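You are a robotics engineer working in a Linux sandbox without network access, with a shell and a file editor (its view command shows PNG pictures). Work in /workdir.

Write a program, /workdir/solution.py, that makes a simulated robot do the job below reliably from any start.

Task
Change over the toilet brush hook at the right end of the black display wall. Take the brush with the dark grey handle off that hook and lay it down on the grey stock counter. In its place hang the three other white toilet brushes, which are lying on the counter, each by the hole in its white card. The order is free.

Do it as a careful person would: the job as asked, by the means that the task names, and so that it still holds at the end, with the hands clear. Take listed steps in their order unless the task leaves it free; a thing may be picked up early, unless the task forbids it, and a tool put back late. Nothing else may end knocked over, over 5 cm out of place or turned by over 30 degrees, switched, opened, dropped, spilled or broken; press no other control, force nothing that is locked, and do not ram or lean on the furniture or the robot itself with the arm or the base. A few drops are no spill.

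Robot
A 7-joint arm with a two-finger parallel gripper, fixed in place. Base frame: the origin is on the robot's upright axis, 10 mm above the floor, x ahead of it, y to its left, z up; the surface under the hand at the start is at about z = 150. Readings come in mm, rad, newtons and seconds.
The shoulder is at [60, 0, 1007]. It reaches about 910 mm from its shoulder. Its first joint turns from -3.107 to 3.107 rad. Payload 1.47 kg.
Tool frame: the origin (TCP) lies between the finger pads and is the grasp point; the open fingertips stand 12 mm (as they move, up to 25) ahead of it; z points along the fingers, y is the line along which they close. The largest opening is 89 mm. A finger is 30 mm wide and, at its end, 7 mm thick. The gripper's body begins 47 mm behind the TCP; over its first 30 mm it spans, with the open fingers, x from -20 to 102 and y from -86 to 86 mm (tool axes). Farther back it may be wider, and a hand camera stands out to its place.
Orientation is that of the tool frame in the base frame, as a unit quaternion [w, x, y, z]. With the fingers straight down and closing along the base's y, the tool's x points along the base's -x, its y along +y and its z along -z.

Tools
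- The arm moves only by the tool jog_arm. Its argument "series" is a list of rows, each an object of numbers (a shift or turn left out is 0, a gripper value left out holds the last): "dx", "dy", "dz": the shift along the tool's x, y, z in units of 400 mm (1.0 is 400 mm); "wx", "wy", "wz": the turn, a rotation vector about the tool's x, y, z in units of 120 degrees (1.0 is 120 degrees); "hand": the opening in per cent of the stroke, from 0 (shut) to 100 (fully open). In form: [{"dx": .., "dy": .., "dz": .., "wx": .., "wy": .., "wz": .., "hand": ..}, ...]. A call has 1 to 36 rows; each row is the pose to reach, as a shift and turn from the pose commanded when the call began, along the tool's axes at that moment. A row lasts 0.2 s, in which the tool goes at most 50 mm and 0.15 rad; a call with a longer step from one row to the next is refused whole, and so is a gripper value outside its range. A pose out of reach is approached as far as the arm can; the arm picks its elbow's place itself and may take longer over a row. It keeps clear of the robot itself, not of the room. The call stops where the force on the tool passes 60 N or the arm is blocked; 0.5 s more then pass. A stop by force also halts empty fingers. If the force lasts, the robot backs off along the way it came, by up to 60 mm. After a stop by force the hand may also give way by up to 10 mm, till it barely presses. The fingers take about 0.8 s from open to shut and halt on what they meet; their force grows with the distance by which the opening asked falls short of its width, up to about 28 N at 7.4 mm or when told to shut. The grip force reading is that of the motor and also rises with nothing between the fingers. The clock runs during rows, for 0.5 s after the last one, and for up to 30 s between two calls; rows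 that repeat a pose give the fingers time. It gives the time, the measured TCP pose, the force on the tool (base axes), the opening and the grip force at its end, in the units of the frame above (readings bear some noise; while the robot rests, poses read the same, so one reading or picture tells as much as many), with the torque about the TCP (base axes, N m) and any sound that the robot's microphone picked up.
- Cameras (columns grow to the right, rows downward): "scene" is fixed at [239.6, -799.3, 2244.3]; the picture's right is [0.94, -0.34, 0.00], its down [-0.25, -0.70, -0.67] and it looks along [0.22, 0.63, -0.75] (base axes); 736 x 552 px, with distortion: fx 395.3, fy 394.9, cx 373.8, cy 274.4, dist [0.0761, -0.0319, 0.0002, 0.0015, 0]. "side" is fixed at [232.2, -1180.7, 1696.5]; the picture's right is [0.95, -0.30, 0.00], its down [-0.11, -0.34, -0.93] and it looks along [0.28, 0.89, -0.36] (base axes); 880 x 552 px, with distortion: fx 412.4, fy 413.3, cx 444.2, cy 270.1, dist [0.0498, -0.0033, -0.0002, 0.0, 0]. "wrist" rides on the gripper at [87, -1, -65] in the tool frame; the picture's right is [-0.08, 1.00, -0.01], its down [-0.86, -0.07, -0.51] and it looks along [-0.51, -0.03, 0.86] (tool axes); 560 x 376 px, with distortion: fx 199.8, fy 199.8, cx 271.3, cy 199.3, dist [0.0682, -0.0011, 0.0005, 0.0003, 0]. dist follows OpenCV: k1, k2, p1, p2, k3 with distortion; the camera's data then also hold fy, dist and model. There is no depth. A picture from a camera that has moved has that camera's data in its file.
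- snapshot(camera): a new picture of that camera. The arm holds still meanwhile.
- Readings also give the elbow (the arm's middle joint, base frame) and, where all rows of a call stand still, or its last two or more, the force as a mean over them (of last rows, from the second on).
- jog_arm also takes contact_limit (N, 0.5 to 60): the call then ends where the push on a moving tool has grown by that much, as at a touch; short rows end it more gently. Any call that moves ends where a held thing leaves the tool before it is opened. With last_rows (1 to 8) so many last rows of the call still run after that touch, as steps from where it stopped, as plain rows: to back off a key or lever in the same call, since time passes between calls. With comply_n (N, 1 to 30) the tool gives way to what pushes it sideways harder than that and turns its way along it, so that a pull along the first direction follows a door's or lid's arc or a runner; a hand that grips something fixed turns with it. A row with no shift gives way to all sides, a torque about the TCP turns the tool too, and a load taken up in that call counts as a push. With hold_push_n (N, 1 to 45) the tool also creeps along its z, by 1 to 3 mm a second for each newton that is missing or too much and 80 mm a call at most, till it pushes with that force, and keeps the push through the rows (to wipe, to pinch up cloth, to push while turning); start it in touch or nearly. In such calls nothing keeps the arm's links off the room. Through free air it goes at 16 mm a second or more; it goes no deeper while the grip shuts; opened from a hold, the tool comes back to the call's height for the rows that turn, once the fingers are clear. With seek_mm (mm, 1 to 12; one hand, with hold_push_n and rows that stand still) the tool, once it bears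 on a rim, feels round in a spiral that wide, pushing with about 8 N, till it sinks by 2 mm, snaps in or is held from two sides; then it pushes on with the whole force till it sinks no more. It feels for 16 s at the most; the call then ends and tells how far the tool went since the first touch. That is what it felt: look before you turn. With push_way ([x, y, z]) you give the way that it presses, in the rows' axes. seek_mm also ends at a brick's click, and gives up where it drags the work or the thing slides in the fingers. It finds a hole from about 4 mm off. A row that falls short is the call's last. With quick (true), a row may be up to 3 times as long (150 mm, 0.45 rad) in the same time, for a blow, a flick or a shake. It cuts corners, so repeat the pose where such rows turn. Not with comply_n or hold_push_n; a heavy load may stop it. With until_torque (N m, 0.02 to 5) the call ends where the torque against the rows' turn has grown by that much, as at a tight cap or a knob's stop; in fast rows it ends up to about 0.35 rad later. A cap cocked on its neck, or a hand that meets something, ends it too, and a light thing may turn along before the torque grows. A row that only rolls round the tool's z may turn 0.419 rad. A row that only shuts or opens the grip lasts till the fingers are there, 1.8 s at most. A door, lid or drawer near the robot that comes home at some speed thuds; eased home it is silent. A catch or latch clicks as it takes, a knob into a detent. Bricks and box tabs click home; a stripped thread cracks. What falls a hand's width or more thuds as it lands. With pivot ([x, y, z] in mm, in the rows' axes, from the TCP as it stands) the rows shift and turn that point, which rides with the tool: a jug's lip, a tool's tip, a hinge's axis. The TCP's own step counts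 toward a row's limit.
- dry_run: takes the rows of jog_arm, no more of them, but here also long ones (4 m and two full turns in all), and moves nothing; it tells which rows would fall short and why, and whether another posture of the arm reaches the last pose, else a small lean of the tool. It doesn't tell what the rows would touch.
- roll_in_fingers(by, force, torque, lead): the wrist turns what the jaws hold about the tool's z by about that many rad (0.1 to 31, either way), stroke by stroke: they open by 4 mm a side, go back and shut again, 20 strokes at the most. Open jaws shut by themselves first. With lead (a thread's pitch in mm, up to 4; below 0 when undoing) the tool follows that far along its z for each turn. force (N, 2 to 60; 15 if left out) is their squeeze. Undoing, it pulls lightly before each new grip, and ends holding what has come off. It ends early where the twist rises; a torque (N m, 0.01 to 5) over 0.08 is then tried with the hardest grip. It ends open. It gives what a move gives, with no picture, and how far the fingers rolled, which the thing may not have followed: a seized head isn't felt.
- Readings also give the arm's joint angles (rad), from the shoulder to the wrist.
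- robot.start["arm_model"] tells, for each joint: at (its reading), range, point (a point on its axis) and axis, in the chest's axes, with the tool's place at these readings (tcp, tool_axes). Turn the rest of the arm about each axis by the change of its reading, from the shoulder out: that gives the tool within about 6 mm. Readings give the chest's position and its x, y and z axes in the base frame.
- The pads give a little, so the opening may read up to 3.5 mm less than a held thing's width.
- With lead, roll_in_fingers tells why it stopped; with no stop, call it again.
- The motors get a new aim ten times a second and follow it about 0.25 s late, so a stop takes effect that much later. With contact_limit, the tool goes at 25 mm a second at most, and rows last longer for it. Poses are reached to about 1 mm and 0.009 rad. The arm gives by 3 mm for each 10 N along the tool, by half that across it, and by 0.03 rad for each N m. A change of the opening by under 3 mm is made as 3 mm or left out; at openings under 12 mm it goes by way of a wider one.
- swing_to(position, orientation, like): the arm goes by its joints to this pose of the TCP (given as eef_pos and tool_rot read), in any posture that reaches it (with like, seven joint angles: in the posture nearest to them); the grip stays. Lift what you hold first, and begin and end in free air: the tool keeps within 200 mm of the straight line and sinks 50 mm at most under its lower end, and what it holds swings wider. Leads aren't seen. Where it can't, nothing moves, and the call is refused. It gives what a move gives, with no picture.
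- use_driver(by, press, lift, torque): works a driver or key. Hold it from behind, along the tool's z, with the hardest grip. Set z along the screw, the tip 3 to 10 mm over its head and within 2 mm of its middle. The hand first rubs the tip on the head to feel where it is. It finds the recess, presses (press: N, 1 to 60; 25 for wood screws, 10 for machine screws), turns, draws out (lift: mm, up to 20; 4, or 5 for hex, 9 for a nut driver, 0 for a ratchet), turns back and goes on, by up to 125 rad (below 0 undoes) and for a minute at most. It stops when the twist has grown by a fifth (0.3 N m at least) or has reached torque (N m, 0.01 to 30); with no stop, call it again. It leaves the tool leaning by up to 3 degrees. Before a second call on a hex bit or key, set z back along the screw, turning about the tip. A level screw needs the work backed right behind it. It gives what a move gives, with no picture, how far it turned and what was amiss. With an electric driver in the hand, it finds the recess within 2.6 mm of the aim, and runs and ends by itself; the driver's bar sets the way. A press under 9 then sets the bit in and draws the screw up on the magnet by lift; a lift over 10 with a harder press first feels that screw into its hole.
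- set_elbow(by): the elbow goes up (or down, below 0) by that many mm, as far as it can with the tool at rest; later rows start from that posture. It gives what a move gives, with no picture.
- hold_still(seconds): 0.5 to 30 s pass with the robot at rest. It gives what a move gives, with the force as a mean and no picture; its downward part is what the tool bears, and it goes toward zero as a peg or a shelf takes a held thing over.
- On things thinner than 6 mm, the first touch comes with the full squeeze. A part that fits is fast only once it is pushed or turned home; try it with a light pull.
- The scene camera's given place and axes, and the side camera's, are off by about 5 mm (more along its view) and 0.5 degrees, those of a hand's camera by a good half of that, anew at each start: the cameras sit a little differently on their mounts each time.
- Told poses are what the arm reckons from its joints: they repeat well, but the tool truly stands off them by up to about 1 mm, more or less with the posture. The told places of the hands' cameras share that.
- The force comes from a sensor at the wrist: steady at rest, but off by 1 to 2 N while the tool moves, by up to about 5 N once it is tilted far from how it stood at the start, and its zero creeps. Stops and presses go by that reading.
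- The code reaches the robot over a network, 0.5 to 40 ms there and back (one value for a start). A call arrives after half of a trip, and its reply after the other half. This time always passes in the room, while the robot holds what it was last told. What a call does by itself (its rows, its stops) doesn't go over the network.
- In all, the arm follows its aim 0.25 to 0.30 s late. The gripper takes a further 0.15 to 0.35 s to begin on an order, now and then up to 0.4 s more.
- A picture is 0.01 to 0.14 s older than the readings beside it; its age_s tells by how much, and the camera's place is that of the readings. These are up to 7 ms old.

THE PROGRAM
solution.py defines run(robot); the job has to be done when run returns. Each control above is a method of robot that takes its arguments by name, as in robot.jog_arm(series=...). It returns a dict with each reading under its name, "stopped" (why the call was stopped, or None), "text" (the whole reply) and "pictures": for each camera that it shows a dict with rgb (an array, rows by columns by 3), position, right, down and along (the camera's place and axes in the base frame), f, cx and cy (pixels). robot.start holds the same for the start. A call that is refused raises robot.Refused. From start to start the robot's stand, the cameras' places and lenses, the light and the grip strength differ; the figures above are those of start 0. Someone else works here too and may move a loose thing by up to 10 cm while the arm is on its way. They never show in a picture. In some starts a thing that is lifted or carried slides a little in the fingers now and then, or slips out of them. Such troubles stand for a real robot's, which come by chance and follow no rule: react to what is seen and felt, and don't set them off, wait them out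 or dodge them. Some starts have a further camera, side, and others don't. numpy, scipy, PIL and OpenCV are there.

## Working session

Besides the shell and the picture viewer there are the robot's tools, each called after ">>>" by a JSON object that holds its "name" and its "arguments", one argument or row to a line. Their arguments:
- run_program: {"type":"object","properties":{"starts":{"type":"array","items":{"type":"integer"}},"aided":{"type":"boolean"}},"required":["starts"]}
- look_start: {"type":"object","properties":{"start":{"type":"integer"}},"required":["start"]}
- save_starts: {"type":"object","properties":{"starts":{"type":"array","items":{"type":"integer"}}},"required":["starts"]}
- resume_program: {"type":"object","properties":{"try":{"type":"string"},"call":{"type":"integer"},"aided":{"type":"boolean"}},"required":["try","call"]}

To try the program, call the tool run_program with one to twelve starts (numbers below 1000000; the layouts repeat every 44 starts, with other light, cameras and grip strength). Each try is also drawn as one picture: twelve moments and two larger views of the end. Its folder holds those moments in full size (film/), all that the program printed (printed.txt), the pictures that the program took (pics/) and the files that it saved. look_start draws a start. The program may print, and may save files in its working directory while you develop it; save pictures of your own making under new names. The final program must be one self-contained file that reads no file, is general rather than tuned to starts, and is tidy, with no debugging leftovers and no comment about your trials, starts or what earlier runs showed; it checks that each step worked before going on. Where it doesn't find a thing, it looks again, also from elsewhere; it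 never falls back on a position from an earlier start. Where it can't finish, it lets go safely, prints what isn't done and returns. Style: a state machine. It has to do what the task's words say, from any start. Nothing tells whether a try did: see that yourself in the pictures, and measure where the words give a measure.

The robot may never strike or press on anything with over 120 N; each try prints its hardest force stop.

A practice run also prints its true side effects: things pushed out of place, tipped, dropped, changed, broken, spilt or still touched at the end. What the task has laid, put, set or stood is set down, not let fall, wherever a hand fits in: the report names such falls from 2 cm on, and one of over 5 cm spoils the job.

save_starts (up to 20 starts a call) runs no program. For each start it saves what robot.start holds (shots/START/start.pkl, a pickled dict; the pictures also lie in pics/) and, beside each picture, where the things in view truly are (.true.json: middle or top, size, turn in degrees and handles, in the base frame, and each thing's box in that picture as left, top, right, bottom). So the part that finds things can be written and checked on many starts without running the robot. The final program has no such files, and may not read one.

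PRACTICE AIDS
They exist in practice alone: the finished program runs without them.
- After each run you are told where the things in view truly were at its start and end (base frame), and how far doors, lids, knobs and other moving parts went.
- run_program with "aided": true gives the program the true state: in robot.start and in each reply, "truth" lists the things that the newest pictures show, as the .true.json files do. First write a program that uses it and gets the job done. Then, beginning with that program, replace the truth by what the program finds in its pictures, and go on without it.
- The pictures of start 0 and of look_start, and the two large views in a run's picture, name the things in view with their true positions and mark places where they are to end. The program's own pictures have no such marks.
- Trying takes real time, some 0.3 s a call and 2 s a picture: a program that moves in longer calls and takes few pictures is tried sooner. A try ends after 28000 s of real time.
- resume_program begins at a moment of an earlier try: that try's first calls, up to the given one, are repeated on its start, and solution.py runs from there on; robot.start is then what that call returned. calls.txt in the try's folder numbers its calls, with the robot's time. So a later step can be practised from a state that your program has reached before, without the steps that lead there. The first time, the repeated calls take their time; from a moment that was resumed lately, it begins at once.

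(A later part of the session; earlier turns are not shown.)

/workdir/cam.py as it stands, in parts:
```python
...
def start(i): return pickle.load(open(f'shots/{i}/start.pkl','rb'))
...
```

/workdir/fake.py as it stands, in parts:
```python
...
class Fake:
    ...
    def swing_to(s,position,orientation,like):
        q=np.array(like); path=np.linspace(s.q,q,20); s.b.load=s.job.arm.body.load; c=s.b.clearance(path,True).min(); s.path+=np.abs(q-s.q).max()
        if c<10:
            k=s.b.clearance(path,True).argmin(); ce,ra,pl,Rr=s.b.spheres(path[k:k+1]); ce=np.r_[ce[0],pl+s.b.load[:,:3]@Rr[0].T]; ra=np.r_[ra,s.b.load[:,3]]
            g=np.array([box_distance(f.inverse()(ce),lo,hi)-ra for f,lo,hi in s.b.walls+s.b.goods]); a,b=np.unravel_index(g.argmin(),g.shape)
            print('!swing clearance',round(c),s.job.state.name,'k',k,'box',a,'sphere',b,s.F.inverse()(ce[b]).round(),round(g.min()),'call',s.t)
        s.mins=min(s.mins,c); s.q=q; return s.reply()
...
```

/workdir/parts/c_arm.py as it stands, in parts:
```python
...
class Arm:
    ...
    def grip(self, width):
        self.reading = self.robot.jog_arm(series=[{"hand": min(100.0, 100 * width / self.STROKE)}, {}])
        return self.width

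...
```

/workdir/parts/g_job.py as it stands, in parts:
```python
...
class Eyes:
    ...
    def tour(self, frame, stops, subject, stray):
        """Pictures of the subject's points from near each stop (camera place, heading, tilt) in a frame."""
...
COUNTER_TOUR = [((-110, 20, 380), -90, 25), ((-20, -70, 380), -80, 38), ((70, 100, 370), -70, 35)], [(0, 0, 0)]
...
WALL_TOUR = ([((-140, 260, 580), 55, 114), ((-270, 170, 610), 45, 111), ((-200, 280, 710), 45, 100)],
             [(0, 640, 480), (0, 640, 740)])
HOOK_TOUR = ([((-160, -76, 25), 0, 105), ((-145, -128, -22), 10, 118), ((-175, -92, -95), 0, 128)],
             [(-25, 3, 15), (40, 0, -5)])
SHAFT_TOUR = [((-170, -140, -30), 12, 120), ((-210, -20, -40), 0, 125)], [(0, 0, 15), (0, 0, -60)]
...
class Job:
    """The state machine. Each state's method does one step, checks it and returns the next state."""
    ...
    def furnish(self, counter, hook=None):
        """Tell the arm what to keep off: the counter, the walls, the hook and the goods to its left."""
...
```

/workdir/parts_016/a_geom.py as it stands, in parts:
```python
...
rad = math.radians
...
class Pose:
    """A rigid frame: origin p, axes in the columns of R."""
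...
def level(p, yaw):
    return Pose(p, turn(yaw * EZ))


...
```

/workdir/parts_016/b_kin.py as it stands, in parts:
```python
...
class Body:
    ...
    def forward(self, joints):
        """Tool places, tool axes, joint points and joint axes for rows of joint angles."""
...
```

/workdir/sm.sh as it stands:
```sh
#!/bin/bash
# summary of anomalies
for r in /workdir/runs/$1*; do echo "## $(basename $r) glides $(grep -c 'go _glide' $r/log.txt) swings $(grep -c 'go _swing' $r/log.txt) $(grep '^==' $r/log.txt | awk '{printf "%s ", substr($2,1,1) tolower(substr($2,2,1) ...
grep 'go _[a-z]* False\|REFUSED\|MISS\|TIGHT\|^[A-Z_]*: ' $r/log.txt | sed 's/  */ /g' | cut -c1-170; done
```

>>> {"name": "run_program", "arguments": {
  "starts": [101,102,103,105,106,107,108,110]
}}

```text
start 101: the program ran to its end; ended at 598 s after 331 calls; force stops 0; side effects: none; picture: runs/017_start101/film.png
truly, at the start (base frame, mm): rim brush middle [522.0, -136.0, 1462.0], turned -137.0 degrees; orange-handled curved toilet brush middle [-1.0, -611.0, 929.0], turned 43.0 degrees; brush hook top [608.0, -204.0, 1665.0], turned -137.0 degrees; orange-handled curved toilet brush middle [170.0, -545.0, 928.0], turned 42.0 degrees; brown-handled curved toilet brush middle [26.0, -505.0, 927.0], turned -137.0 degrees
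truly, at the end (base frame, mm): rim brush middle [-311.0, -742.0, 931.0], turned 138.0 degrees; orange-handled curved toilet brush middle [539.0, -132.0, 1447.0], turned -137.0 degrees; brush hook top [608.0, -204.0, 1665.0], turned -137.0 degrees; orange-handled curved toilet brush middle [572.0, -162.0, 1447.0], turned 42.0 degrees; brown-handled curved toilet brush middle [604.0, -196.0, 1446.0], turned 42.0 degrees; light switch rocker middle [206.0, -874.0, 1249.0], turned to 7.0 degrees (shut -7.0, open 7.0)
truly, parts that move: top stock counter drawer slides from 0 (shut) to 475 (open) mm: 0 at the start, 0 to 0 on the way, 0 at the end; light switch rocker turns from -7 (shut) to 7 (open) degrees: 7 at the start, 7 to 7 on the way, 7 at the end; brush ticket holder turns from 0 (shut) to 80 (open) degrees: 12.5 at the start, 12.5 to 12.5 on the way, 12.5 at the end; squeegee ticket holder turns from 0 (shut) to 120 (open) degrees: 0 at the start, 0 to 0 on the way, 0 at the end; second squeegee ticket holder turns from 0 (shut) to 120 (open) degrees: 0 at the start, 0 to 0 on the way, 0 at the end; mop ticket holder turns from 0 (shut) to 120 (open) degrees: 0 at the start, 0 to 0 on the way, 0 at the end; second stock counter drawer slides from 0 (shut) to 475 (open) mm: 0 at the start, 0 to 0 on the way, 0 at the end
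HANG: the hole does not go over the hook
LAY_DOWN: a move was stopped: stopped in row 4: the held thing left the tool; the commanded pose is now the me
Done: the hook is changed over.

start 102: the program ran to its end; ended at 796 s after 441 calls; force stops 0; side effects: none; picture: runs/017_start102/film.png
truly, at the start (base frame, mm): rim brush middle [520.0, -133.0, 1452.0], turned -132.0 degrees; stock counter worktop top [-195.0, -986.0, 906.0], turned -132.0 degrees; orange-handled curved toilet brush middle [48.0, -659.0, 919.0], turned 48.0 degrees; brush hook top [612.0, -192.0, 1655.0], turned -132.0 degrees; orange-handled curved toilet brush middle [211.0, -575.0, 917.0], turned 48.0 degrees; brown-handled curved toilet brush middle [64.0, -550.0, 917.0], turned -131.0 degrees
truly, at the end (base frame, mm): rim brush middle [-1.0, -767.0, 921.0], turned -126.0 degrees; stock counter worktop top [-195.0, -986.0, 906.0], turned -132.0 degrees; orange-handled curved toilet brush middle [531.0, -124.0, 1436.0], turned -132.0 degrees; brush hook top [612.0, -192.0, 1655.0], turned -132.0 degrees; orange-handled curved toilet brush middle [606.0, -184.0, 1436.0], turned 49.0 degrees; brown-handled curved toilet brush middle [571.0, -153.0, 1436.0], turned 48.0 degrees; light switch rocker middle [280.0, -899.0, 1239.0], turned to 7.0 degrees (shut -7.0, open 7.0)
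truly, parts that move: light switch rocker turns from -7 (shut) to 7 (open) degrees: 7 at the start, 7 to 7 on the way, 7 at the end; top stock counter drawer slides from 0 (shut) to 475 (open) mm: 0 at the start, 0 to 0 on the way, 0 at the end; brush ticket holder turns from 0 (shut) to 80 (open) degrees: 7.2 at the start, 7.2 to 7.2 on the way, 7.2 at the end; squeegee ticket holder turns from 0 (shut) to 120 (open) degrees: 0 at the start, 0 to 0 on the way, 0 at the end; second squeegee ticket holder turns from 0 (shut) to 120 (open) degrees: 0 at the start, 0 to 0 on the way, 0 at the end; mop ticket holder turns from 0 (shut) to 120 (open) degrees: 0 at the start, 0 to 0 on the way, 0 at the end; second stock counter drawer slides from 0 (shut) to 475 (open) mm: 0 at the start, 0 to 0 on the way, 0 at the end
HANG: a move was stopped: stopped in row 14: the arm was blocked (upper arm on something outside); the command
LAY_DOWN: the brush does not come to rest on the counter's top
HANG: a move was stopped: stopped in row 6: the arm was blocked; the commanded pose is now the measured one
HANG: a move was stopped: stopped in row 14: the arm was blocked; the commanded pose is now the measured one
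HANG: a move was stopped: stopped in row 13: the arm was blocked; the commanded pose is now the measured one
HANG: a move was stopped: stopped in row 6: the arm was blocked (upper arm on something outside); the commande
Done: the hook is changed over.

start 103: the program ran to its end; ended at 400 s after 213 calls; force stops 0; side effects: none; picture: runs/017_start103/film.png
truly, at the start (base frame, mm): rim brush middle [535.0, -67.0, 1462.0], turned -128.0 degrees; stock counter worktop top [-127.0, -961.0, 916.0], turned -128.0 degrees; orange-handled curved toilet brush middle [96.0, -620.0, 929.0], turned 52.0 degrees; brush hook top [631.0, -121.0, 1665.0], turned -128.0 degrees; orange-handled curved toilet brush middle [253.0, -527.0, 928.0], turned 52.0 degrees; brown-handled curved toilet brush middle [105.0, -511.0, 927.0], turned -128.0 degrees
truly, at the end (base frame, mm): rim brush middle [59.0, -783.0, 931.0], turned -112.0 degrees; stock counter worktop top [-127.0, -961.0, 916.0], turned -128.0 degrees; orange-handled curved toilet brush middle [56.0, -613.0, 944.0], turned -174.0 degrees; brush hook top [631.0, -121.0, 1665.0], turned -128.0 degrees; orange-handled curved toilet brush middle [629.0, -114.0, 1446.0], turned 52.0 degrees; brown-handled curved toilet brush middle [591.0, -84.0, 1446.0], turned 51.0 degrees; top stock counter drawer middle [63.0, -618.0, 785.0], slid to 0.0 (shut 0.0, open 475.0); rubber stamp middle [-90.0, -928.0, 955.0], turned -133.0 degrees; delivery card middle [-248.0, -790.0, 917.0], turned -124.0 degrees; light switch rocker middle [341.0, -846.0, 1249.0], turned to 7.0 degrees (shut -7.0, open 7.0); second stock counter drawer middle [63.0, -618.0, 641.0], slid to 0.0 (shut 0.0, open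 475.0)
truly, parts that move: light switch rocker turns from -7 (shut) to 7 (open) degrees: 7 at the start, 7 to 7 on the way, 7 at the end; top stock counter drawer slides from 0 (shut) to 475 (open) mm: 0 at the start, 0 to 0 on the way, 0 at the end; brush ticket holder turns from 0 (shut) to 80 (open) degrees: 0 at the start, 0 to 0 on the way, 0 at the end; squeegee ticket holder turns from 0 (shut) to 120 (open) degrees: 0 at the start, 0 to 0 on the way, 0 at the end; second squeegee ticket holder turns from 0 (shut) to 120 (open) degrees: 0 at the start, 0 to 0 on the way, 0 at the end; mop ticket holder turns from 0 (shut) to 120 (open) degrees: 0 at the start, 0 to 0 on the way, 0 at the end; second stock counter drawer slides from 0 (shut) to 475 (open) mm: 0 at the start, 0 to 0 on the way, 0 at the end
HANG: a move was stopped: stopped in row 16: the arm was blocked; the commanded pose is now the measured one
LAY_DOWN: a move was stopped: stopped in row 4: the arm was blocked (upper arm on something outside); the comm
LAY_DOWN: a move was stopped: stopped in row 2: the arm was blocked; the commanded pose is now the measured on
LAY_DOWN: a move was stopped: stopped in row 2: the arm was blocked; the commanded pose is now the measured on
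LAY_DOWN: a move was stopped: stopped in row 2: the arm was blocked; the commanded pose is now the measured on
LAY_DOWN: a move was stopped: stopped in row 2: the arm was blocked (upper arm on something outside); the comm
LAY_DOWN: a move was stopped: stopped in row 2: the arm was blocked; the commanded pose is now the measured on
FINISH: a move was stopped: stopped in row 5: the held thing left the tool; the commanded pose is now the meas
Not done: only 2 of the 3 new brushes hang on the hook

start 105: the program ran to its end; ended at 97 s after 39 calls; force stops 4, the hardest at 96 N; side effects: rim brush is still touched; picture: runs/017_start105/film.png
truly, at the start (base frame, mm): rim brush middle [519.0, -115.0, 1452.0], turned -134.0 degrees; orange-handled curved toilet brush middle [26.0, -624.0, 918.0], turned 46.0 degrees; brush hook top [608.0, -179.0, 1655.0], turned -134.0 degrees; orange-handled curved toilet brush middle [193.0, -547.0, 917.0], turned 46.0 degrees; brown-handled curved toilet brush middle [46.0, -516.0, 916.0], turned -134.0 degrees
truly, at the end (base frame, mm): rim brush middle [493.0, -4.0, 1472.0], turned -122.0 degrees; orange-handled curved toilet brush middle [26.0, -624.0, 918.0], turned 46.0 degrees; brush hook top [608.0, -179.0, 1655.0], turned -134.0 degrees; orange-handled curved toilet brush middle [193.0, -547.0, 917.0], turned 46.0 degrees; brown-handled curved toilet brush middle [46.0, -516.0, 916.0], turned -134.0 degrees; mop ticket holder middle [674.0, 291.0, 1653.0], turned to 0.0 degrees (shut 0.0, open 120.0); brush ticket holder middle [523.0, -85.0, 1749.0], turned to 8.7 degrees (shut 0.0, open 80.0); boxed squeegee middle [694.0, -49.0, 1750.0], turned -134.0 degrees; wall hook pack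 middle [319.0, 202.0, 1000.0], turned 136.0 degrees; wall hook pack middle [295.0, 177.0, 1000.0], turned 136.0 degrees
truly, parts that move: light switch rocker turns from -7 (shut) to 7 (open) degrees: 7 at the start, 7 to 7 on the way, 7 at the end; top stock counter drawer slides from 0 (shut) to 475 (open) mm: 0 at the start, 0 to 0 on the way, 0 at the end; brush ticket holder turns from 0 (shut) to 80 (open) degrees: 8.7 at the start, 8.7 to 8.7 on the way, 8.7 at the end; squeegee ticket holder turns from 0 (shut) to 120 (open) degrees: 0 at the start, 0 to 0 on the way, 0 at the end; second squeegee ticket holder turns from 0 (shut) to 120 (open) degrees: 0 at the start, 0 to 0 on the way, 0 at the end; mop ticket holder turns from 0 (shut) to 120 (open) degrees: 0 at the start, 0 to 0 on the way, 0 at the end
FIND_OLD: a move was stopped: the force on the tool passed its limit at 77 N (the readings are from after the 
FIND_OLD: a move was stopped: stopped in row 4: the force on the tool passed its limit at 71 N (the readings a
FIND_OLD: a move was stopped: stopped in row 9: the force on the tool passed its limit at 96 N (the readings a
FIND_OLD: a move was stopped: stopped in row 10: the force on the tool passed its limit at 75 N (the readings 
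Not done: the brush with the dark grey handle has not been taken off the hook; the brush with the dark grey ha

start 106: the program ran to its end; ended at 579 s after 316 calls; force stops 0; side effects: none; picture: runs/017_start106/film.png
truly, at the start (base frame, mm): rim brush middle [609.0, -134.0, 1449.0], turned -132.0 degrees; stock counter worktop top [-110.0, -983.0, 903.0], turned -132.0 degrees; orange-handled curved toilet brush middle [101.0, -642.0, 916.0], turned 48.0 degrees; brush hook top [701.0, -194.0, 1652.0], turned -132.0 degrees; orange-handled curved toilet brush middle [298.0, -575.0, 914.0], turned 48.0 degrees; brown-handled curved toilet brush middle [174.0, -587.0, 914.0], turned -132.0 degrees
truly, at the end (base frame, mm): rim brush middle [27.0, -796.0, 918.0], turned -121.0 degrees; stock counter worktop top [-110.0, -983.0, 903.0], turned -132.0 degrees; orange-handled curved toilet brush middle [624.0, -128.0, 1433.0], turned -132.0 degrees; brush hook top [701.0, -194.0, 1652.0], turned -132.0 degrees; orange-handled curved toilet brush middle [696.0, -186.0, 1433.0], turned 48.0 degrees; brown-handled curved toilet brush middle [661.0, -154.0, 1433.0], turned 48.0 degrees; light switch rocker middle [365.0, -899.0, 1236.0], turned to 7.0 degrees (shut -7.0, open 7.0)
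truly, parts that move: top stock counter drawer slides from 0 (shut) to 475 (open) mm: 0 at the start, 0 to 0 on the way, 0 at the end; light switch rocker turns from -7 (shut) to 7 (open) degrees: 7 at the start, 7 to 7 on the way, 7 at the end; brush ticket holder turns from 0 (shut) to 80 (open) degrees: 0 at the start, 0 to 0 on the way, 0 at the end; squeegee ticket holder turns from 0 (shut) to 120 (open) degrees: 0 at the start, 0 to 0 on the way, 0 at the end; second squeegee ticket holder turns from 0 (shut) to 120 (open) degrees: 0 at the start, 0 to 0 on the way, 0 at the end; mop ticket holder turns from 0 (shut) to 120 (open) degrees: 0 at the start, 0 to 0 on the way, 0 at the end; second stock counter drawer slides from 0 (shut) to 475 (open) mm: 0 at the start, 0 to 0 on the way, 0 at the end; third stock counter drawer slides from 0 (shut) to 475 (open) mm: 0 at the start, 0 to 0 on the way, 0 at the end
HANG: the card cannot be brought before the hook
Done: the hook is changed over.

start 107: the program ran to its end; ended at 766 s after 422 calls; force stops 0; side effects: none; picture: runs/017_start107/film.png
truly, at the start (base frame, mm): rim brush middle [559.0, -135.0, 1459.0], turned -130.0 degrees; stock counter worktop top [-134.0, -1006.0, 913.0], turned -130.0 degrees; orange-handled curved toilet brush middle [101.0, -673.0, 926.0], turned 50.0 degrees; brush hook top [653.0, -193.0, 1662.0], turned -130.0 degrees; orange-handled curved toilet brush middle [261.0, -586.0, 925.0], turned 50.0 degrees; brown-handled curved toilet brush middle [114.0, -564.0, 924.0], turned -130.0 degrees
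truly, at the end (base frame, mm): rim brush middle [23.0, -821.0, 928.0], turned -130.0 degrees; stock counter worktop top [-134.0, -1006.0, 913.0], turned -130.0 degrees; orange-handled curved toilet brush middle [572.0, -128.0, 1444.0], turned -130.0 degrees; brush hook top [653.0, -193.0, 1662.0], turned -130.0 degrees; orange-handled curved toilet brush middle [641.0, -180.0, 1444.0], turned 52.0 degrees; brown-handled curved toilet brush middle [609.0, -152.0, 1443.0], turned 51.0 degrees; light switch rocker middle [338.0, -908.0, 1246.0], turned to 7.0 degrees (shut -7.0, open 7.0)
truly, parts that move: light switch rocker turns from -7 (shut) to 7 (open) degrees: 7 at the start, 7 to 7 on the way, 7 at the end; top stock counter drawer slides from 0 (shut) to 475 (open) mm: 0 at the start, 0 to 0 on the way, 0 at the end; brush ticket holder turns from 0 (shut) to 80 (open) degrees: 0 at the start, 0 to 0 on the way, 0 at the end; squeegee ticket holder turns from 0 (shut) to 120 (open) degrees: 0 at the start, 0 to 0 on the way, 0 at the end; second squeegee ticket holder turns from 0 (shut) to 120 (open) degrees: 0 at the start, 0 to 0 on the way, 0 at the end; mop ticket holder turns from 0 (shut) to 120 (open) degrees: 0 at the start, 0 to 0 on the way, 0 at the end; second stock counter drawer slides from 0 (shut) to 475 (open) mm: 0 at the start, 0 to 0 on the way, 0 at the end
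HANG: a move was stopped: stopped in row 7: the arm was blocked (upper arm on something outside); the commande
LAY_DOWN: the brush does not come to rest on the counter's top
LAY_DOWN: the brush does not come to rest on the counter's top
LAY_DOWN: the brush does not come to rest on the counter's top
HANG: a move was stopped: stopped in row 7: the arm was blocked; the commanded pose is now the measured one
HANG: a move was stopped: stopped in row 6: the arm was blocked (upper arm on something outside); the commande
Done: the hook is changed over.

start 108: the program ran to its end; ended at 510 s after 290 calls; force stops 0; side effects: none; picture: runs/017_start108/film.png
truly, at the start (base frame, mm): rim brush middle [508.0, 312.0, 1454.0], turned -88.0 degrees; stock counter worktop top [573.0, -799.0, 908.0], turned -88.0 degrees; orange-handled curved toilet brush middle [491.0, -406.0, 921.0], turned 92.0 degrees; brush hook top [617.0, 332.0, 1657.0], turned -88.0 degrees; orange-handled curved toilet brush middle [587.0, -222.0, 919.0], turned 92.0 degrees; brown-handled curved toilet brush middle [506.0, -316.0, 919.0], turned -88.0 degrees
truly, at the end (base frame, mm): rim brush middle [582.0, -542.0, 923.0], turned -74.0 degrees; stock counter worktop top [573.0, -799.0, 908.0], turned -88.0 degrees; orange-handled curved toilet brush middle [503.0, -285.0, 921.0], turned -81.0 degrees; brush hook top [617.0, 332.0, 1657.0], turned -88.0 degrees; orange-handled curved toilet brush middle [604.0, 334.0, 1438.0], turned 92.0 degrees; brown-handled curved toilet brush middle [557.0, 332.0, 1438.0], turned 92.0 degrees; top stock counter drawer middle [499.0, -414.0, 777.0], slid to 0.0 (shut 0.0, open 475.0); light switch rocker middle [859.0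, -411.0, 1241.0], turned to 7.0 degrees (shut -7.0, open 7.0)
truly, parts that move: light switch rocker turns from -7 (shut) to 7 (open) degrees: 7 at the start, 7 to 7 on the way, 7 at the end; top stock counter drawer slides from 0 (shut) to 475 (open) mm: 0 at the start, 0 to 0 on the way, 0 at the end; brush ticket holder turns from 0 (shut) to 80 (open) degrees: 0 at the start, 0 to 0 on the way, 0 at the end; squeegee ticket holder turns from 0 (shut) to 120 (open) degrees: 0 at the start, 0 to 0 on the way, 0 at the end; second squeegee ticket holder turns from 0 (shut) to 120 (open) degrees: 0 at the start, 0 to 0 on the way, 0 at the end; mop ticket holder turns from 0 (shut) to 120 (open) degrees: 0 at the start, 0 to 0 on the way, 0 at the end; second stock counter drawer slides from 0 (shut) to 475 (open) mm: 0 at the start, 0 to 0 on the way, 0 at the end; third stock counter drawer slides from 0 (shut) to 475 (open) mm: 0 at the start, 0 to 0 on the way, 0 at the end
HANG: the card cannot be brought before the hook
LAY_DOWN: there is no room on the counter
LAY_DOWN: there is no room on the counter
LAY_DOWN: there is no room on the counter
LAY_DOWN: there is no room on the counter
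LAY_DOWN: the brush does not come to rest on the counter's top
LAY_DOWN: there is no room on the counter
Not done: only 2 of the 3 new brushes hang on the hook

start 110: the program ran to its end; ended at 514 s after 282 calls; force stops 0; side effects: none; picture: runs/017_start110/film.png
truly, at the start (base frame, mm): rim brush middle [591.0, -140.0, 1464.0], turned -128.0 degrees; orange-handled curved toilet brush middle [148.0, -691.0, 931.0], turned 52.0 degrees; brush hook top [687.0, -194.0, 1667.0], turned -128.0 degrees; orange-handled curved toilet brush middle [306.0, -599.0, 929.0], turned 51.0 degrees; brown-handled curved toilet brush middle [158.0, -581.0, 929.0], turned -128.0 degrees
truly, at the end (base frame, mm): rim brush middle [40.0, -872.0, 933.0], turned -123.0 degrees; orange-handled curved toilet brush middle [148.0, -691.0, 931.0], turned 52.0 degrees; brush hook top [687.0, -194.0, 1667.0], turned -128.0 degrees; orange-handled curved toilet brush middle [218.0, -643.0, 952.0], turned 52.0 degrees; brown-handled curved toilet brush middle [158.0, -581.0, 929.0], turned -128.0 degrees; top stock counter drawer middle [116.0, -688.0, 787.0], slid to 0.0 (shut 0.0, open 475.0); rubber stamp middle [25.0, -918.0, 957.0], turned -111.0 degrees; light switch rocker middle [393.0, -918.0, 1251.0], turned to 7.0 degrees (shut -7.0, open 7.0)
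truly, parts that move: top stock counter drawer slides from 0 (shut) to 475 (open) mm: 0 at the start, 0 to 0 on the way, 0 at the end; light switch rocker turns from -7 (shut) to 7 (open) degrees: 7 at the start, 7 to 7 on the way, 7 at the end; brush ticket holder turns from 0 (shut) to 80 (open) degrees: 0 at the start, 0 to 0 on the way, 0 at the end; squeegee ticket holder turns from 0 (shut) to 120 (open) degrees: 0 at the start, 0 to 0 on the way, 0 at the end; second squeegee ticket holder turns from 0 (shut) to 120 (open) degrees: 0 at the start, 0 to 0 on the way, 0 at the end; mop ticket holder turns from 0 (shut) to 120 (open) degrees: 0 at the start, 0 to 0 on the way, 0 at the end
HANG: a move was stopped: stopped in row 10: the arm was blocked (upper arm on something outside); the command
HANG: a move was stopped: stopped in row 13: the arm was blocked; the commanded pose is now the measured one
HANG: a move was stopped: stopped in row 15: the arm was blocked; the commanded pose is now the measured one
HANG: a move was stopped: stopped in row 11: the arm was blocked; the commanded pose is now the measured one
HANG: a move was stopped: stopped in row 8: the arm was blocked; the commanded pose is now the measured one
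HANG: a move was stopped: stopped in row 8: the arm was blocked (upper arm on something outside); the commande
Not done: only 0 of the 3 new brushes hang on the hook
```

```bash
cd /workdir; ./sm.sh 017 | cut -c1-130; sed 's/  */ /g' runs/017_start105/log.txt | grep -v 'handle\|lying\|tried' | cut -c1-170; tail -12 runs/017_start105/calls.txt | cut -c1-200
```

```text
## 017_start101 glides 56 swings 5 Su Fi Un La Me Pi Ha Pi Ha Pi La Pi Ha La Me Pi Ha Ch Ch 
 TIGHT 11 10 [-0.53 -0.44 -0.62 1.83 -0.66 1.54 1.25]
 TIGHT -2 78 [-0.34 -0.81 -1.09 2.09 -0.37 0.89 -0.52]
 TIGHT -60 21 [-0.9 -0.7 -0.48 2.13 1.5 1.42 -1.52]
 TIGHT -20 -5 [-0.52 -0.6 0.23 1.63 -1.07 0.59 1. ]
 MISS None
 TIGHT -8 -30 [-0.63 -0.5 -0.02 1.89 -1.48 1.24 1.15]
 TIGHT -29 30 [-0.23 -0.94 0.39 2.34 -1.62 1.2 1.57]
 TIGHT 9 168 [-1.24 -1.48 0.52 2.45 -0.72 0.3 1.18]
 MISS stopped in row 9: the arm was blocked (forearm on something outside); the commanded pose is now the measured one
 MISS stopped in row 8: the arm was blocked (forearm on something outside); the commanded pose is now the measured one
 MISS stopped in row 6: the arm was blocked (forearm on something outside); the commanded pose is now the measured one
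 MISS stopped in row 11: the arm was blocked (forearm on something outside); the commanded pose is now the measured one
 MISS stopped in row 7: the arm was blocked (forearm on something outside); the commanded pose is now the measured one
 MISS stopped in row 12: the arm was blocked (forearm on something outside); the commanded pose is now the measured one
HANG: the hole does not go over the hook
LAY_DOWN: a move was stopped: stopped in row 4: the held thing left the tool; the commanded pose is now the measured one
 TIGHT -53 9 [-0.96 -0.7 0.38 1.68 -0.58 0.39 0.75]
 TIGHT -26 28 [-0.22 -0.94 0.38 2.33 -1.62 1.21 1.57]
 MISS None
 TIGHT -5 71 [-0.38 -0.96 -0.63 2.16 1.2 1. -1.45]
## 017_start102 glides 94 swings 5 Su Fi Un La Me Pi Ha La Pi Ha Pi Ha Pi La La Pi Ha La Pi Ha La Pi Ha La Pi Ha La Pi Ha Ch Ch 
 TIGHT -61 33 [-0.64 -0.78 -0.55 2.21 1.64 1.15 -1.7 ]
 TIGHT -60 -5 [-0.8 -0.69 0.28 1.75 -0.63 0.31 0.74]
 TIGHT 12 -17 [-0.27 -0.62 0.07 1.69 -1.2 0.55 1.04]
 TIGHT 6 -11 [-0.35 -0.59 -0.15 1.79 -1.38 0.3 1.25]
 TIGHT -16 -18 [-0.45 -0.66 -0.04 1.81 -1.94 0.22 1.81]
HANG: a move was stopped: stopped in row 14: the arm was blocked (upper arm on something outside); the commanded pose is now the m
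 TIGHT -11 106 [ 0.21 -0.91 -1.37 2.01 -0.69 0.79 -0.25]
 TIGHT -10 -64 [-0.63 -0.5 -0.41 1.95 -1.2 1.04 0.81]
 TIGHT -18 19 [-0.21 -1.05 0.29 2.49 -1.85 1.06 1.75]
LAY_DOWN: the brush does not come to rest on the counter's top
 TIGHT -24 -5 [-0.98 -0.56 0.23 1.97 -1.04 1.18 1.01]
HANG: a move was stopped: stopped in row 6: the arm was blocked; the commanded pose is now the measured one
HANG: a move was stopped: stopped in row 14: the arm was blocked; the commanded pose is now the measured one
HANG: a move was stopped: stopped in row 13: the arm was blocked; the commanded pose is now the measured one
HANG: a move was stopped: stopped in row 6: the arm was blocked (upper arm on something outside); the commanded pose is now the me
 TIGHT -27 5 [-0.82 -0.55 0.3 1.89 -1.06 1.36 0.98]
 TIGHT -14 22 [-0.19 -1.04 0.29 2.41 -1.64 1.06 1.57]
## 017_start103 glides 40 swings 3 Su Fi Un La Me Pi Ha Pi Ha Pi La Pi Ha La La La La La La 
 TIGHT -16 24 [-0.47 -0.63 -0.62 2.09 1.64 1.49 -1.59]
 TIGHT 6 46 [-1.32 -0.89 0.53 1.68 0.44 0.39 0.06]
 TIGHT -57 -6 [-0.98 -0.73 0.26 1.96 -0.67 -0.26 0.94]
 TIGHT -7 -7 [-0.41 -0.61 0.24 1.62 -1. 0.57 0.95]
 TIGHT 0 -33 [-0.58 -0.47 -0.06 1.86 -1.42 1.14 0.99]
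 TIGHT -19 33 [-0.14 -0.99 0.38 2.4 -1.69 1.11 1.65]
HANG: a move was stopped: stopped in row 16: the arm was blocked; the commanded pose is now the measured one
LAY_DOWN: a move was stopped: stopped in row 4: the arm was blocked (upper arm on something outside); the commanded pose is now th
LAY_DOWN: a move was stopped: stopped in row 2: the arm was blocked; the commanded pose is now the measured one
LAY_DOWN: a move was stopped: stopped in row 2: the arm was blocked; the commanded pose is now the measured one
LAY_DOWN: a move was stopped: stopped in row 2: the arm was blocked; the commanded pose is now the measured one
LAY_DOWN: a move was stopped: stopped in row 2: the arm was blocked (upper arm on something outside); the commanded pose is now th
LAY_DOWN: a move was stopped: stopped in row 2: the arm was blocked; the commanded pose is now the measured one
FINISH: a move was stopped: stopped in row 5: the held thing left the tool; the commanded pose is now the measured one
## 017_start105 glides 10 swings 1 Su Fi Fi Fi Fi 
 TIGHT 10 68 [-0.28 -0.75 -1.13 2.03 -0.29 0.9 -0.62]
 TIGHT 15 7 [-0.86 -0.39 -0.61 1.86 0.8 1.55 -1.87]
 TIGHT -5 65 [-0.38 -0.98 -0.58 2.24 1.47 0.85 -1.67]
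 TIGHT 4 35 [-1.31 -0.86 0.51 1.74 0.27 0.32 0.17]
 TIGHT -28 -6 [-1.15 -0.75 0.25 1.95 -0.89 -0.32 1.19]
FIND_OLD: a move was stopped: the force on the tool passed its limit at 77 N (the readings are from after the stop); the commanded
FIND_OLD: a move was stopped: stopped in row 4: the force on the tool passed its limit at 71 N (the readings are from after the st
FIND_OLD: a move was stopped: stopped in row 9: the force on the tool passed its limit at 96 N (the readings are from after the st
FIND_OLD: a move was stopped: stopped in row 10: the force on the tool passed its limit at 75 N (the readings are from after the s
## 017_start106 glides 64 swings 8 Su Fi Un La Me Pi Ha Pi La Pi Ha La Me Pi Ha Pi La Pi Ha Ch Ch 
 TIGHT -26 19 [-1.05 -0.6 -0.54 1.99 1.46 1.57 -1.45]
 TIGHT 13 -26 [-0.79 -0.4 0.26 1.51 -2.22 0.07 2.31]
 TIGHT 13 5 [-0.68 -0.4 0.44 1.63 -1.41 0.28 1.31]
 TIGHT 15 -32 [-0.64 -0.4 0.14 1.54 -2.21 0.08 2.23]
 TIGHT -22 -2 [-0.62 -0.56 0.3 1.92 -2.41 0.6 2.4 ]
 TIGHT 12 -5 [-0.62 -0.41 0.03 2.01 -1.37 1.16 1.18]
 TIGHT -24 15 [-0.32 -0.73 0.4 2.29 -1.85 1.14 1.84]
HANG: the card cannot be brought before the hook
 TIGHT 10 9 [-0.77 -0.41 0.59 1.63 -1.3 0.29 1.24]
 TIGHT 12 -32 [-0.71 -0.4 0.18 1.52 -2.25 0.06 2.31]
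 TIGHT -21 15 [-0.29 -0.74 0.37 2.3 -1.84 1.13 1.83]
 TIGHT -22 14 [-0.3 -0.74 0.37 2.26 -1.76 1.08 1.76]
 TIGHT -37 22 [-0.97 -0.62 -0.58 1.98 1.43 1.54 -1.45]
## 017_start107 glides 94 swings 5 Su Fi Un La Me Pi Ha Pi La Pi Ha La La La La Pi Ha La Pi Ha La Pi Ha Pi La Pi Ha Ch Ch 
 TIGHT -14 21 [-1.01 -0.53 -0.72 1.86 1.45 1.76 -1.42]
 TIGHT -29 6 [-0.74 -0.56 0.27 1.63 -0.74 0.33 0.81]
 TIGHT -20 -26 [-0.81 -0.52 -0.06 2.08 -1.22 0.87 1.16]
 TIGHT -22 12 [-0.28 -0.93 0.28 2.43 -1.98 1.03 1.89]
 TIGHT 4 2 [-1.02 0.39 -0.43 1.31 0.28 1.37 -0.93]
 TIGHT 13 -31 [-1.23 -0.48 0.12 1.87 -1.15 0.58 0.82]
HANG: a move was stopped: stopped in row 7: the arm was blocked (upper arm on something outside); the commanded pose is now the me
LAY_DOWN: the brush does not come to rest on the counter's top
LAY_DOWN: the brush does not come to rest on the counter's top
LAY_DOWN: the brush does not come to rest on the counter's top
HANG: a move was stopped: stopped in row 7: the arm was blocked; the commanded pose is now the measured one
HANG: a move was stopped: stopped in row 6: the arm was blocked (upper arm on something outside); the commanded pose is now the me
 TIGHT 3 -1 [-0.96 -0.44 0.22 1.88 -1.24 1.01 1.15]
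 TIGHT -19 15 [-0.27 -0.94 0.29 2.43 -1.96 1.04 1.88]
 TIGHT -10 -35 [-0.89 -0.48 0.14 1.93 -1.16 1.16 0.86]
 TIGHT -16 -3 [-0.25 -0.93 0.28 2.34 -1.7 0.98 1.66]
 TIGHT 8 14 [-1.14 -0.47 -0.66 1.85 1.51 1.84 -1.42]
 TIGHT 13 6 [-1.11 -0.43 -0.38 1.54 1.42 1.61 -1.14]
## 017_start108 glides 74 swings 1 Su Fi Un La Me Pi Ha Pi Ha Pi Ha La La La La La La 
 TIGHT -24 12 [-0.45 -0.84 -0.4 2.22 1.64 1.52 -1.42]
 TIGHT -27 28 [-0.41 -0.63 0.62 1.57 -0.51 0.36 0.8 ]
 TIGHT -15 -21 [-0.54 -0.56 -0.01 2.04 -0.46 1.35 0.3 ]
 TIGHT -13 53 [ 0.15 -0.89 0.6 2.21 -1.46 0.95 1.67]
HANG: the card cannot be brought before the hook
LAY_DOWN: there is no room on the counter
LAY_DOWN: there is no room on the counter
LAY_DOWN: there is no room on the counter
LAY_DOWN: there is no room on the counter
LAY_DOWN: the brush does not come to rest on the counter's top
LAY_DOWN: there is no room on the counter
## 017_start110 glides 66 swings 3 Su Fi Un La Me Pi Ha La Pi Ha La Pi Ha La Pi Ha La Pi Ha La Pi Ha 
 TIGHT -13 17 [-1.01 -0.52 -0.65 1.94 1.64 1.69 -1.46]
 TIGHT 5 3 [-0.63 -0.44 0.24 1.54 -0.94 0.35 0.94]
HANG: a move was stopped: stopped in row 10: the arm was blocked (upper arm on something outside); the commanded pose is now the m
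 TIGHT -10 0 [-0.8 0.1 -0.53 1.84 0.56 0.81 -0.95]
HANG: a move was stopped: stopped in row 13: the arm was blocked; the commanded pose is now the measured one
 TIGHT -9 0 [-1.69 0.09 0.4 1.84 0.43 0.77 -0.87]
HANG: a move was stopped: stopped in row 15: the arm was blocked; the commanded pose is now the measured one
 TIGHT -10 0 [-1.74 0.1 0.45 1.84 0.42 0.77 -0.86]
HANG: a move was stopped: stopped in row 11: the arm was blocked; the commanded pose is now the measured one
 TIGHT -10 0 [-1.73 0.1 0.45 1.83 0.41 0.79 -0.86]
HANG: a move was stopped: stopped in row 8: the arm was blocked; the commanded pose is now the measured one
 TIGHT -11 1 [-2.14 0.12 0.87 1.85 0.37 0.74 -0.83]
HANG: a move was stopped: stopped in row 8: the arm was blocked (upper arm on something outside); the commanded pose is now the me
== SURVEY 0.0
VIA 1 lack 0 off 0.47 [49. 57.]
 go _glide True 13 s want [-1.4 -0.3 0. 1.8 -0.4 1.4 1. ] err [ 0.8 -0.1 -0.6 -0. -0.3 0.1 0.2] cost [0. 3.6] 
 pic 1
 go _glide True 2 s want [-1.5 -0. 0. 1.7 -0.5 1. 0.9] err [ 0.9 -0. -0.9 -0. -0.1 0. 0. ] cost [0. 0.2] 
 pic 2
 go _glide True 2 s want [-1.1 -0.1 0. 1.8 -0.5 1.1 1. ] err [ 0.7 -0. -0.6 -0. -0.1 0. 0.1] cost [0. 0.1] 
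 pic 3
 TIGHT 10 68 [-0.28 -0.75 -1.13 2.03 -0.29 0.9 -0.62]
 go _glide True 5 s want [-1.8 -0.2 0. 2. 0.7 1.1 -1.3] err [ 0.8 -0.1 -0.7 0. -0.2 -0.1 0.1] cost [0. 0.1] 
 pic 4
 go _glide True 4 s want [-1.5 0. 0. 1.5 -0.1 1.6 -2.3] err [ 0.6 0. -0.6 -0. -0. 0. -0. ] cost [0. 0.1] 
 pic 5
calib [ 4.3 1.67 -6.52] [ 0.17 -0.18 0.11] h 904.84 n [56, 84, 75, 57, 119, 118, 92, 87, 88, 76] res 0.09 arm 1.4
counter [ 90. -565.8 904.8] [ 0. 0. -43.6]
== FIND_OLD 30.5
 stop changed [-140. 260. 580.] (array([0., 0., 0.]), -10, 0)
 TIGHT 15 7 [-0.86 -0.39 -0.61 1.86 0.8 1.55 -1.87]
 TIGHT -5 65 [-0.38 -0.98 -0.58 2.24 1.47 0.85 -1.67]
 go _glide True 11 s want [-1.7 -0.7 0. 2.3 2. 1.7 -1.6] err [ 1.3 -0.3 -0.6 -0. -0.5 -0.9 -0.1] cost [ 0. 11.2] 
VIA 1 lack 8 off 1.28 [-5. 51.]
 go _swing True 7 s want [-1.7 -0.7 0. 2.3 2. 1.7 -1.6] err [ 0.1 0. -0. -0. -0. -0. -0. ] cost [0. 0.3] 
 pic 6
 stop changed [-270. 170. 610.] (array([0., 0., 0.]), 0, -10)
 go _glide True 2 s want [-2.4 -0.4 0. 2. 1.9 2.4 -1.3] err [ 0.7 -0.1 -0.5 -0. -0.3 -0.3 -0. ] cost [0. 0.3] 
 pic 7
 stop changed [-200. 280. 710.] (array([0., 0., 0.]), 0, -10)
 go _glide True 2 s want [-2.1 -0.5 0. 1.7 1.8 2.1 -1.1] err [ 0.4 -0. -0.2 -0. -0.2 -0.2 -0. ] cost [0. 0.] 
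 pic 8
hanging [('[ 537.7 -95.6 1516.8] [ 1.1 0.2 -43.6]', 0.88)]
VIA 1 lack 0 off 0.52 [49. 54.]
 TIGHT 4 35 [-1.31 -0.86 0.51 1.74 0.27 0.32 0.17]
 go _glide True 11 s want [ 1.1 -0.7 -0.3 1.7 -2. 1.4 1. ] err [-2.4 -0.2 0.8 0.1 2.3 -1.1 -0.9] cost [0.3 8.2] 
 pic 9
VIA 1 lack 3 off 1.16 [ 4. 51.]
 TIGHT -28 -6 [-1.15 -0.75 0.25 1.95 -0.89 -0.32 1.19]
 go _glide True 15 s want [ 0.4 -0.8 -0.3 1.9 -2. 0.6 1.5] err [-1.6 0. 0.5 0.1 1.2 -0.9 -0.3] cost [ 0.2 40.9] 
VIA 1 lack 12 off 1.09 [-28. 51.]
VIA 2 lack 19 off 0.89 [-28. 51.] [-1.15 -0.75 0.25 1.95 -0.89 -0.32 1.19] [ 0.42 -0.78 -0.3 1.87 -2.04 0.62 1.48]
VIA 2 lack 16 off 0.77 [-28. 51.] [-1.15 -0.75 0.25 1.95 -0.89 -0.32 1.19] [ 0.42 -0.78 -0.3 1.87 -2.04 0.62 1.48]
VIA 1 lack 8 off 1.38 [-28. 51.]
FIND_OLD: a move was stopped: the force on the tool passed its limit at 77 N (the readings are from after the stop); the commanded pose is now the measured one
== FIND_OLD 82.3
 stop changed [-141.48 250.24 591.76] (array([0., 0., 0.]), 0, -10)
VIA 1 lack 71 off 0.64 [-11. 74.]
VIA 2 lack 71 off 0.79 [-11. 74.] [-0.8 -0.32 0.54 1.56 -1. 0.23 1.22] [-1.82 -0.5 0. 2.08 1.84 2.01 -1.47]
VIA 2 lack 71 off 1.06 [-11. 74.] [-0.8 -0.32 0.54 1.56 -1. 0.23 1.22] [-1.82 -0.5 0. 2.08 1.84 2.01 -1.47]
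VIA 1 lack 0 off 1.58 [-11. 74.]
FIND_OLD: a move was stopped: stopped in row 4: the force on the tool passed its limit at 71 N (the readings are from after the stop); the commanded pose is now the measu
== FIND_OLD 86.1
 stop changed [-120.19 279.98 566.4 ] (array([0., 0., 0.]), 10, 0)
VIA 1 lack 62 off 1.15 [-23. 54.]
VIA 2 lack 60 off 0.61 [-23. 54.] [-0.84 -0.3 0.57 1.55 -1.1 0.23 1.19] [-1.61 -0.5 0. 2.22 1.97 2. -1.53]
VIA 2 lack 61 off 0.84 [-23. 54.] [-0.84 -0.3 0.57 1.55 -1.1 0.23 1.19] [-1.61 -0.5 0. 2.22 1.97 2. -1.53]
VIA 1 lack 61 off 0.69 [-23. 54.]
VIA 2 lack 61 off 0.67 [-23. 54.] [-0.84 -0.3 0.57 1.55 -1.1 0.23 1.19] [-1.61 -0.5 0. 2.22 1.97 2. -1.53]
VIA 3 lack 1 off 1.15 [-23. 54.] [-0.84 -0.3 0.57 1.55 -1.1 0.23 1.19] [-1.61 -0.5 0. 2.22 1.97 2. -1.53]
FIND_OLD: a move was stopped: stopped in row 9: the force on the tool passed its limit at 96 N (the readings are from after the stop); the commanded pose is now the measu
== FIND_OLD 92.1
 stop changed [-156.1 238.8 597.31] (array([0., 0., 0.]), 0, -10)
VIA 1 lack 115 off 1.69 [30. 77.]
VIA 2 lack 106 off 1.25 [30. 77.] [-0.28 -0.44 0.37 1.88 -0.41 0.66 0.57] [-1.89 -0.49 0. 2.06 1.85 2.08 -1.44]
VIA 2 lack 28 off 1.59 [30. 77.] [-0.28 -0.44 0.37 1.88 -0.41 0.66 0.57] [-1.89 -0.49 0. 2.06 1.85 2.08 -1.44]
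VIA 1 lack 0 off 0.87 [30. 77.]
FIND_OLD: a move was stopped: stopped in row 10: the force on the tool passed its limit at 75 N (the readings are from after the stop); the commanded pose is now the meas
28 58.3 s jog_arm
29 62.6 s jog_arm
30 63.5 s set_elbow
31 63.5 s snapshot
32 68.0 s jog_arm
33 71.1 s jog_arm
34 75.0 s jog_arm
35 78.1 s jog_arm
36 82.3 s swing_to
37 86.1 s jog_arm
38 92.1 s jog_arm
39 97.1 s jog_arm
```

View /workdir/runs/017_start105/film.png

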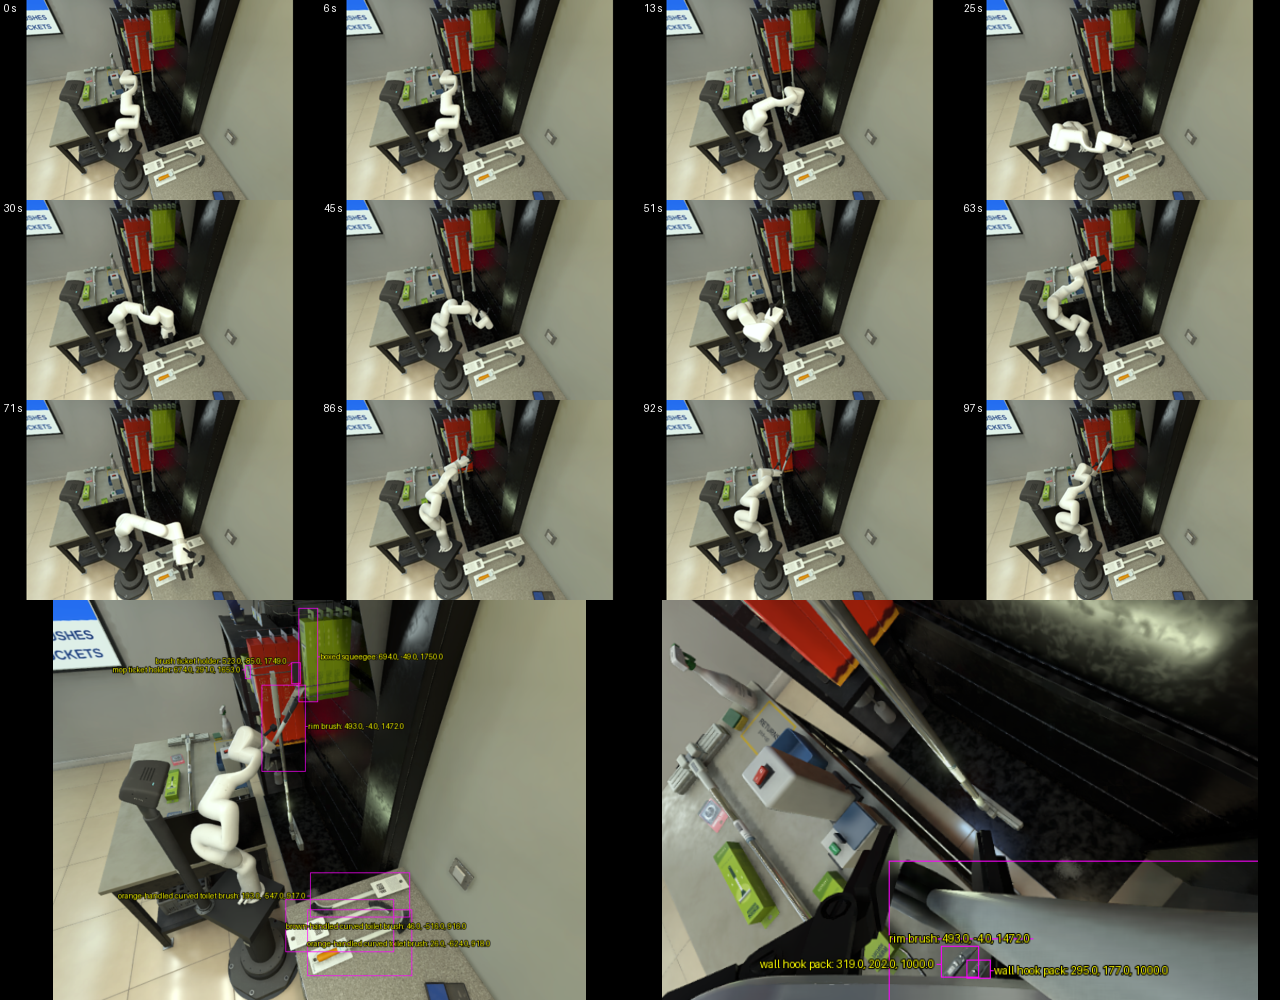

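```bash
cd /workdir && cat exm.sh
cat > ex6.py <<'E'
def run(robot):
    import pickle
    np.set_printoptions(precision=2, suppress=True, linewidth=200)
    import builtins; log = open("log.txt", "w"); globals()["print"] = lambda *a: builtins.print(*a, file=log, flush=True)
    F=[level(o["top"], rad(o["yaw"] + 90)) for o in robot.start["truth"] if o["name"]=="brush hook"][0]
    j=Job(robot); a=j.arm; b=a.body; rec=[]
    C=F*Pose((-105,-650,-750)); H=F*Pose((-133,0,-3)); j.furnish(C,H); j.hook=H
    j.eyes.hand=lambda: 1
    def one(q,tag):
        p,R,_,_=b.forward(q); x,y,z,w=Rotation.from_matrix(R[0]).as_quat().tolist(); q0=a.joints; t0=a.reading["time"]
        try:
            a.reading=robot.swing_to(position=p[0].tolist(),orientation=[w,x,y,z],like=q.tolist()); r=a.joints
        except robot.Refused as e: r=None
        rec.append((tag,q0,q,r,a.reading["time"]-t0,a.reading["eef_pos"],a.reading["tool_rot"],a.reading["stopped"])); pickle.dump(rec,open("rec.pkl","wb"))
        return r is not None and np.abs(r-q).max()<.3
    def swing(begin,end):
        places=b.forward(np.linspace(begin,end,9))[0]
        bulge=np.linalg.norm(places-np.linspace(places[0],places[-1],9),axis=1).max()
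        if bulge>110 or places[:,2].min()<min(places[0,2],places[-1,2])-30: return swing(begin,(begin+end)/2) and swing((begin+end)/2,end)
        return one(end,"first") or one(end,"again") or one(end,"again")
    a._swing=a._glide=swing
    a.grip(40)
    for rep in range(4):
        for fr,T in ((C,COUNTER_TOUR),(C,WALL_TOUR),(H,HOOK_TOUR),(F*Pose((-111,3,-140)),SHAFT_TOUR),(C,COUNTER_TOUR),(H,HOOK_TOUR)):
            try: j.eyes.tour(fr,*T,5)
            except Trouble as e: print(e)
E
./exm.sh ex6.py
```

```text
#!/bin/bash
# build solution.py = parts + experiment (overrides run)
cd /workdir; cat parts/*.py $1 > solution.py; python3 -m py_compile solution.py
```

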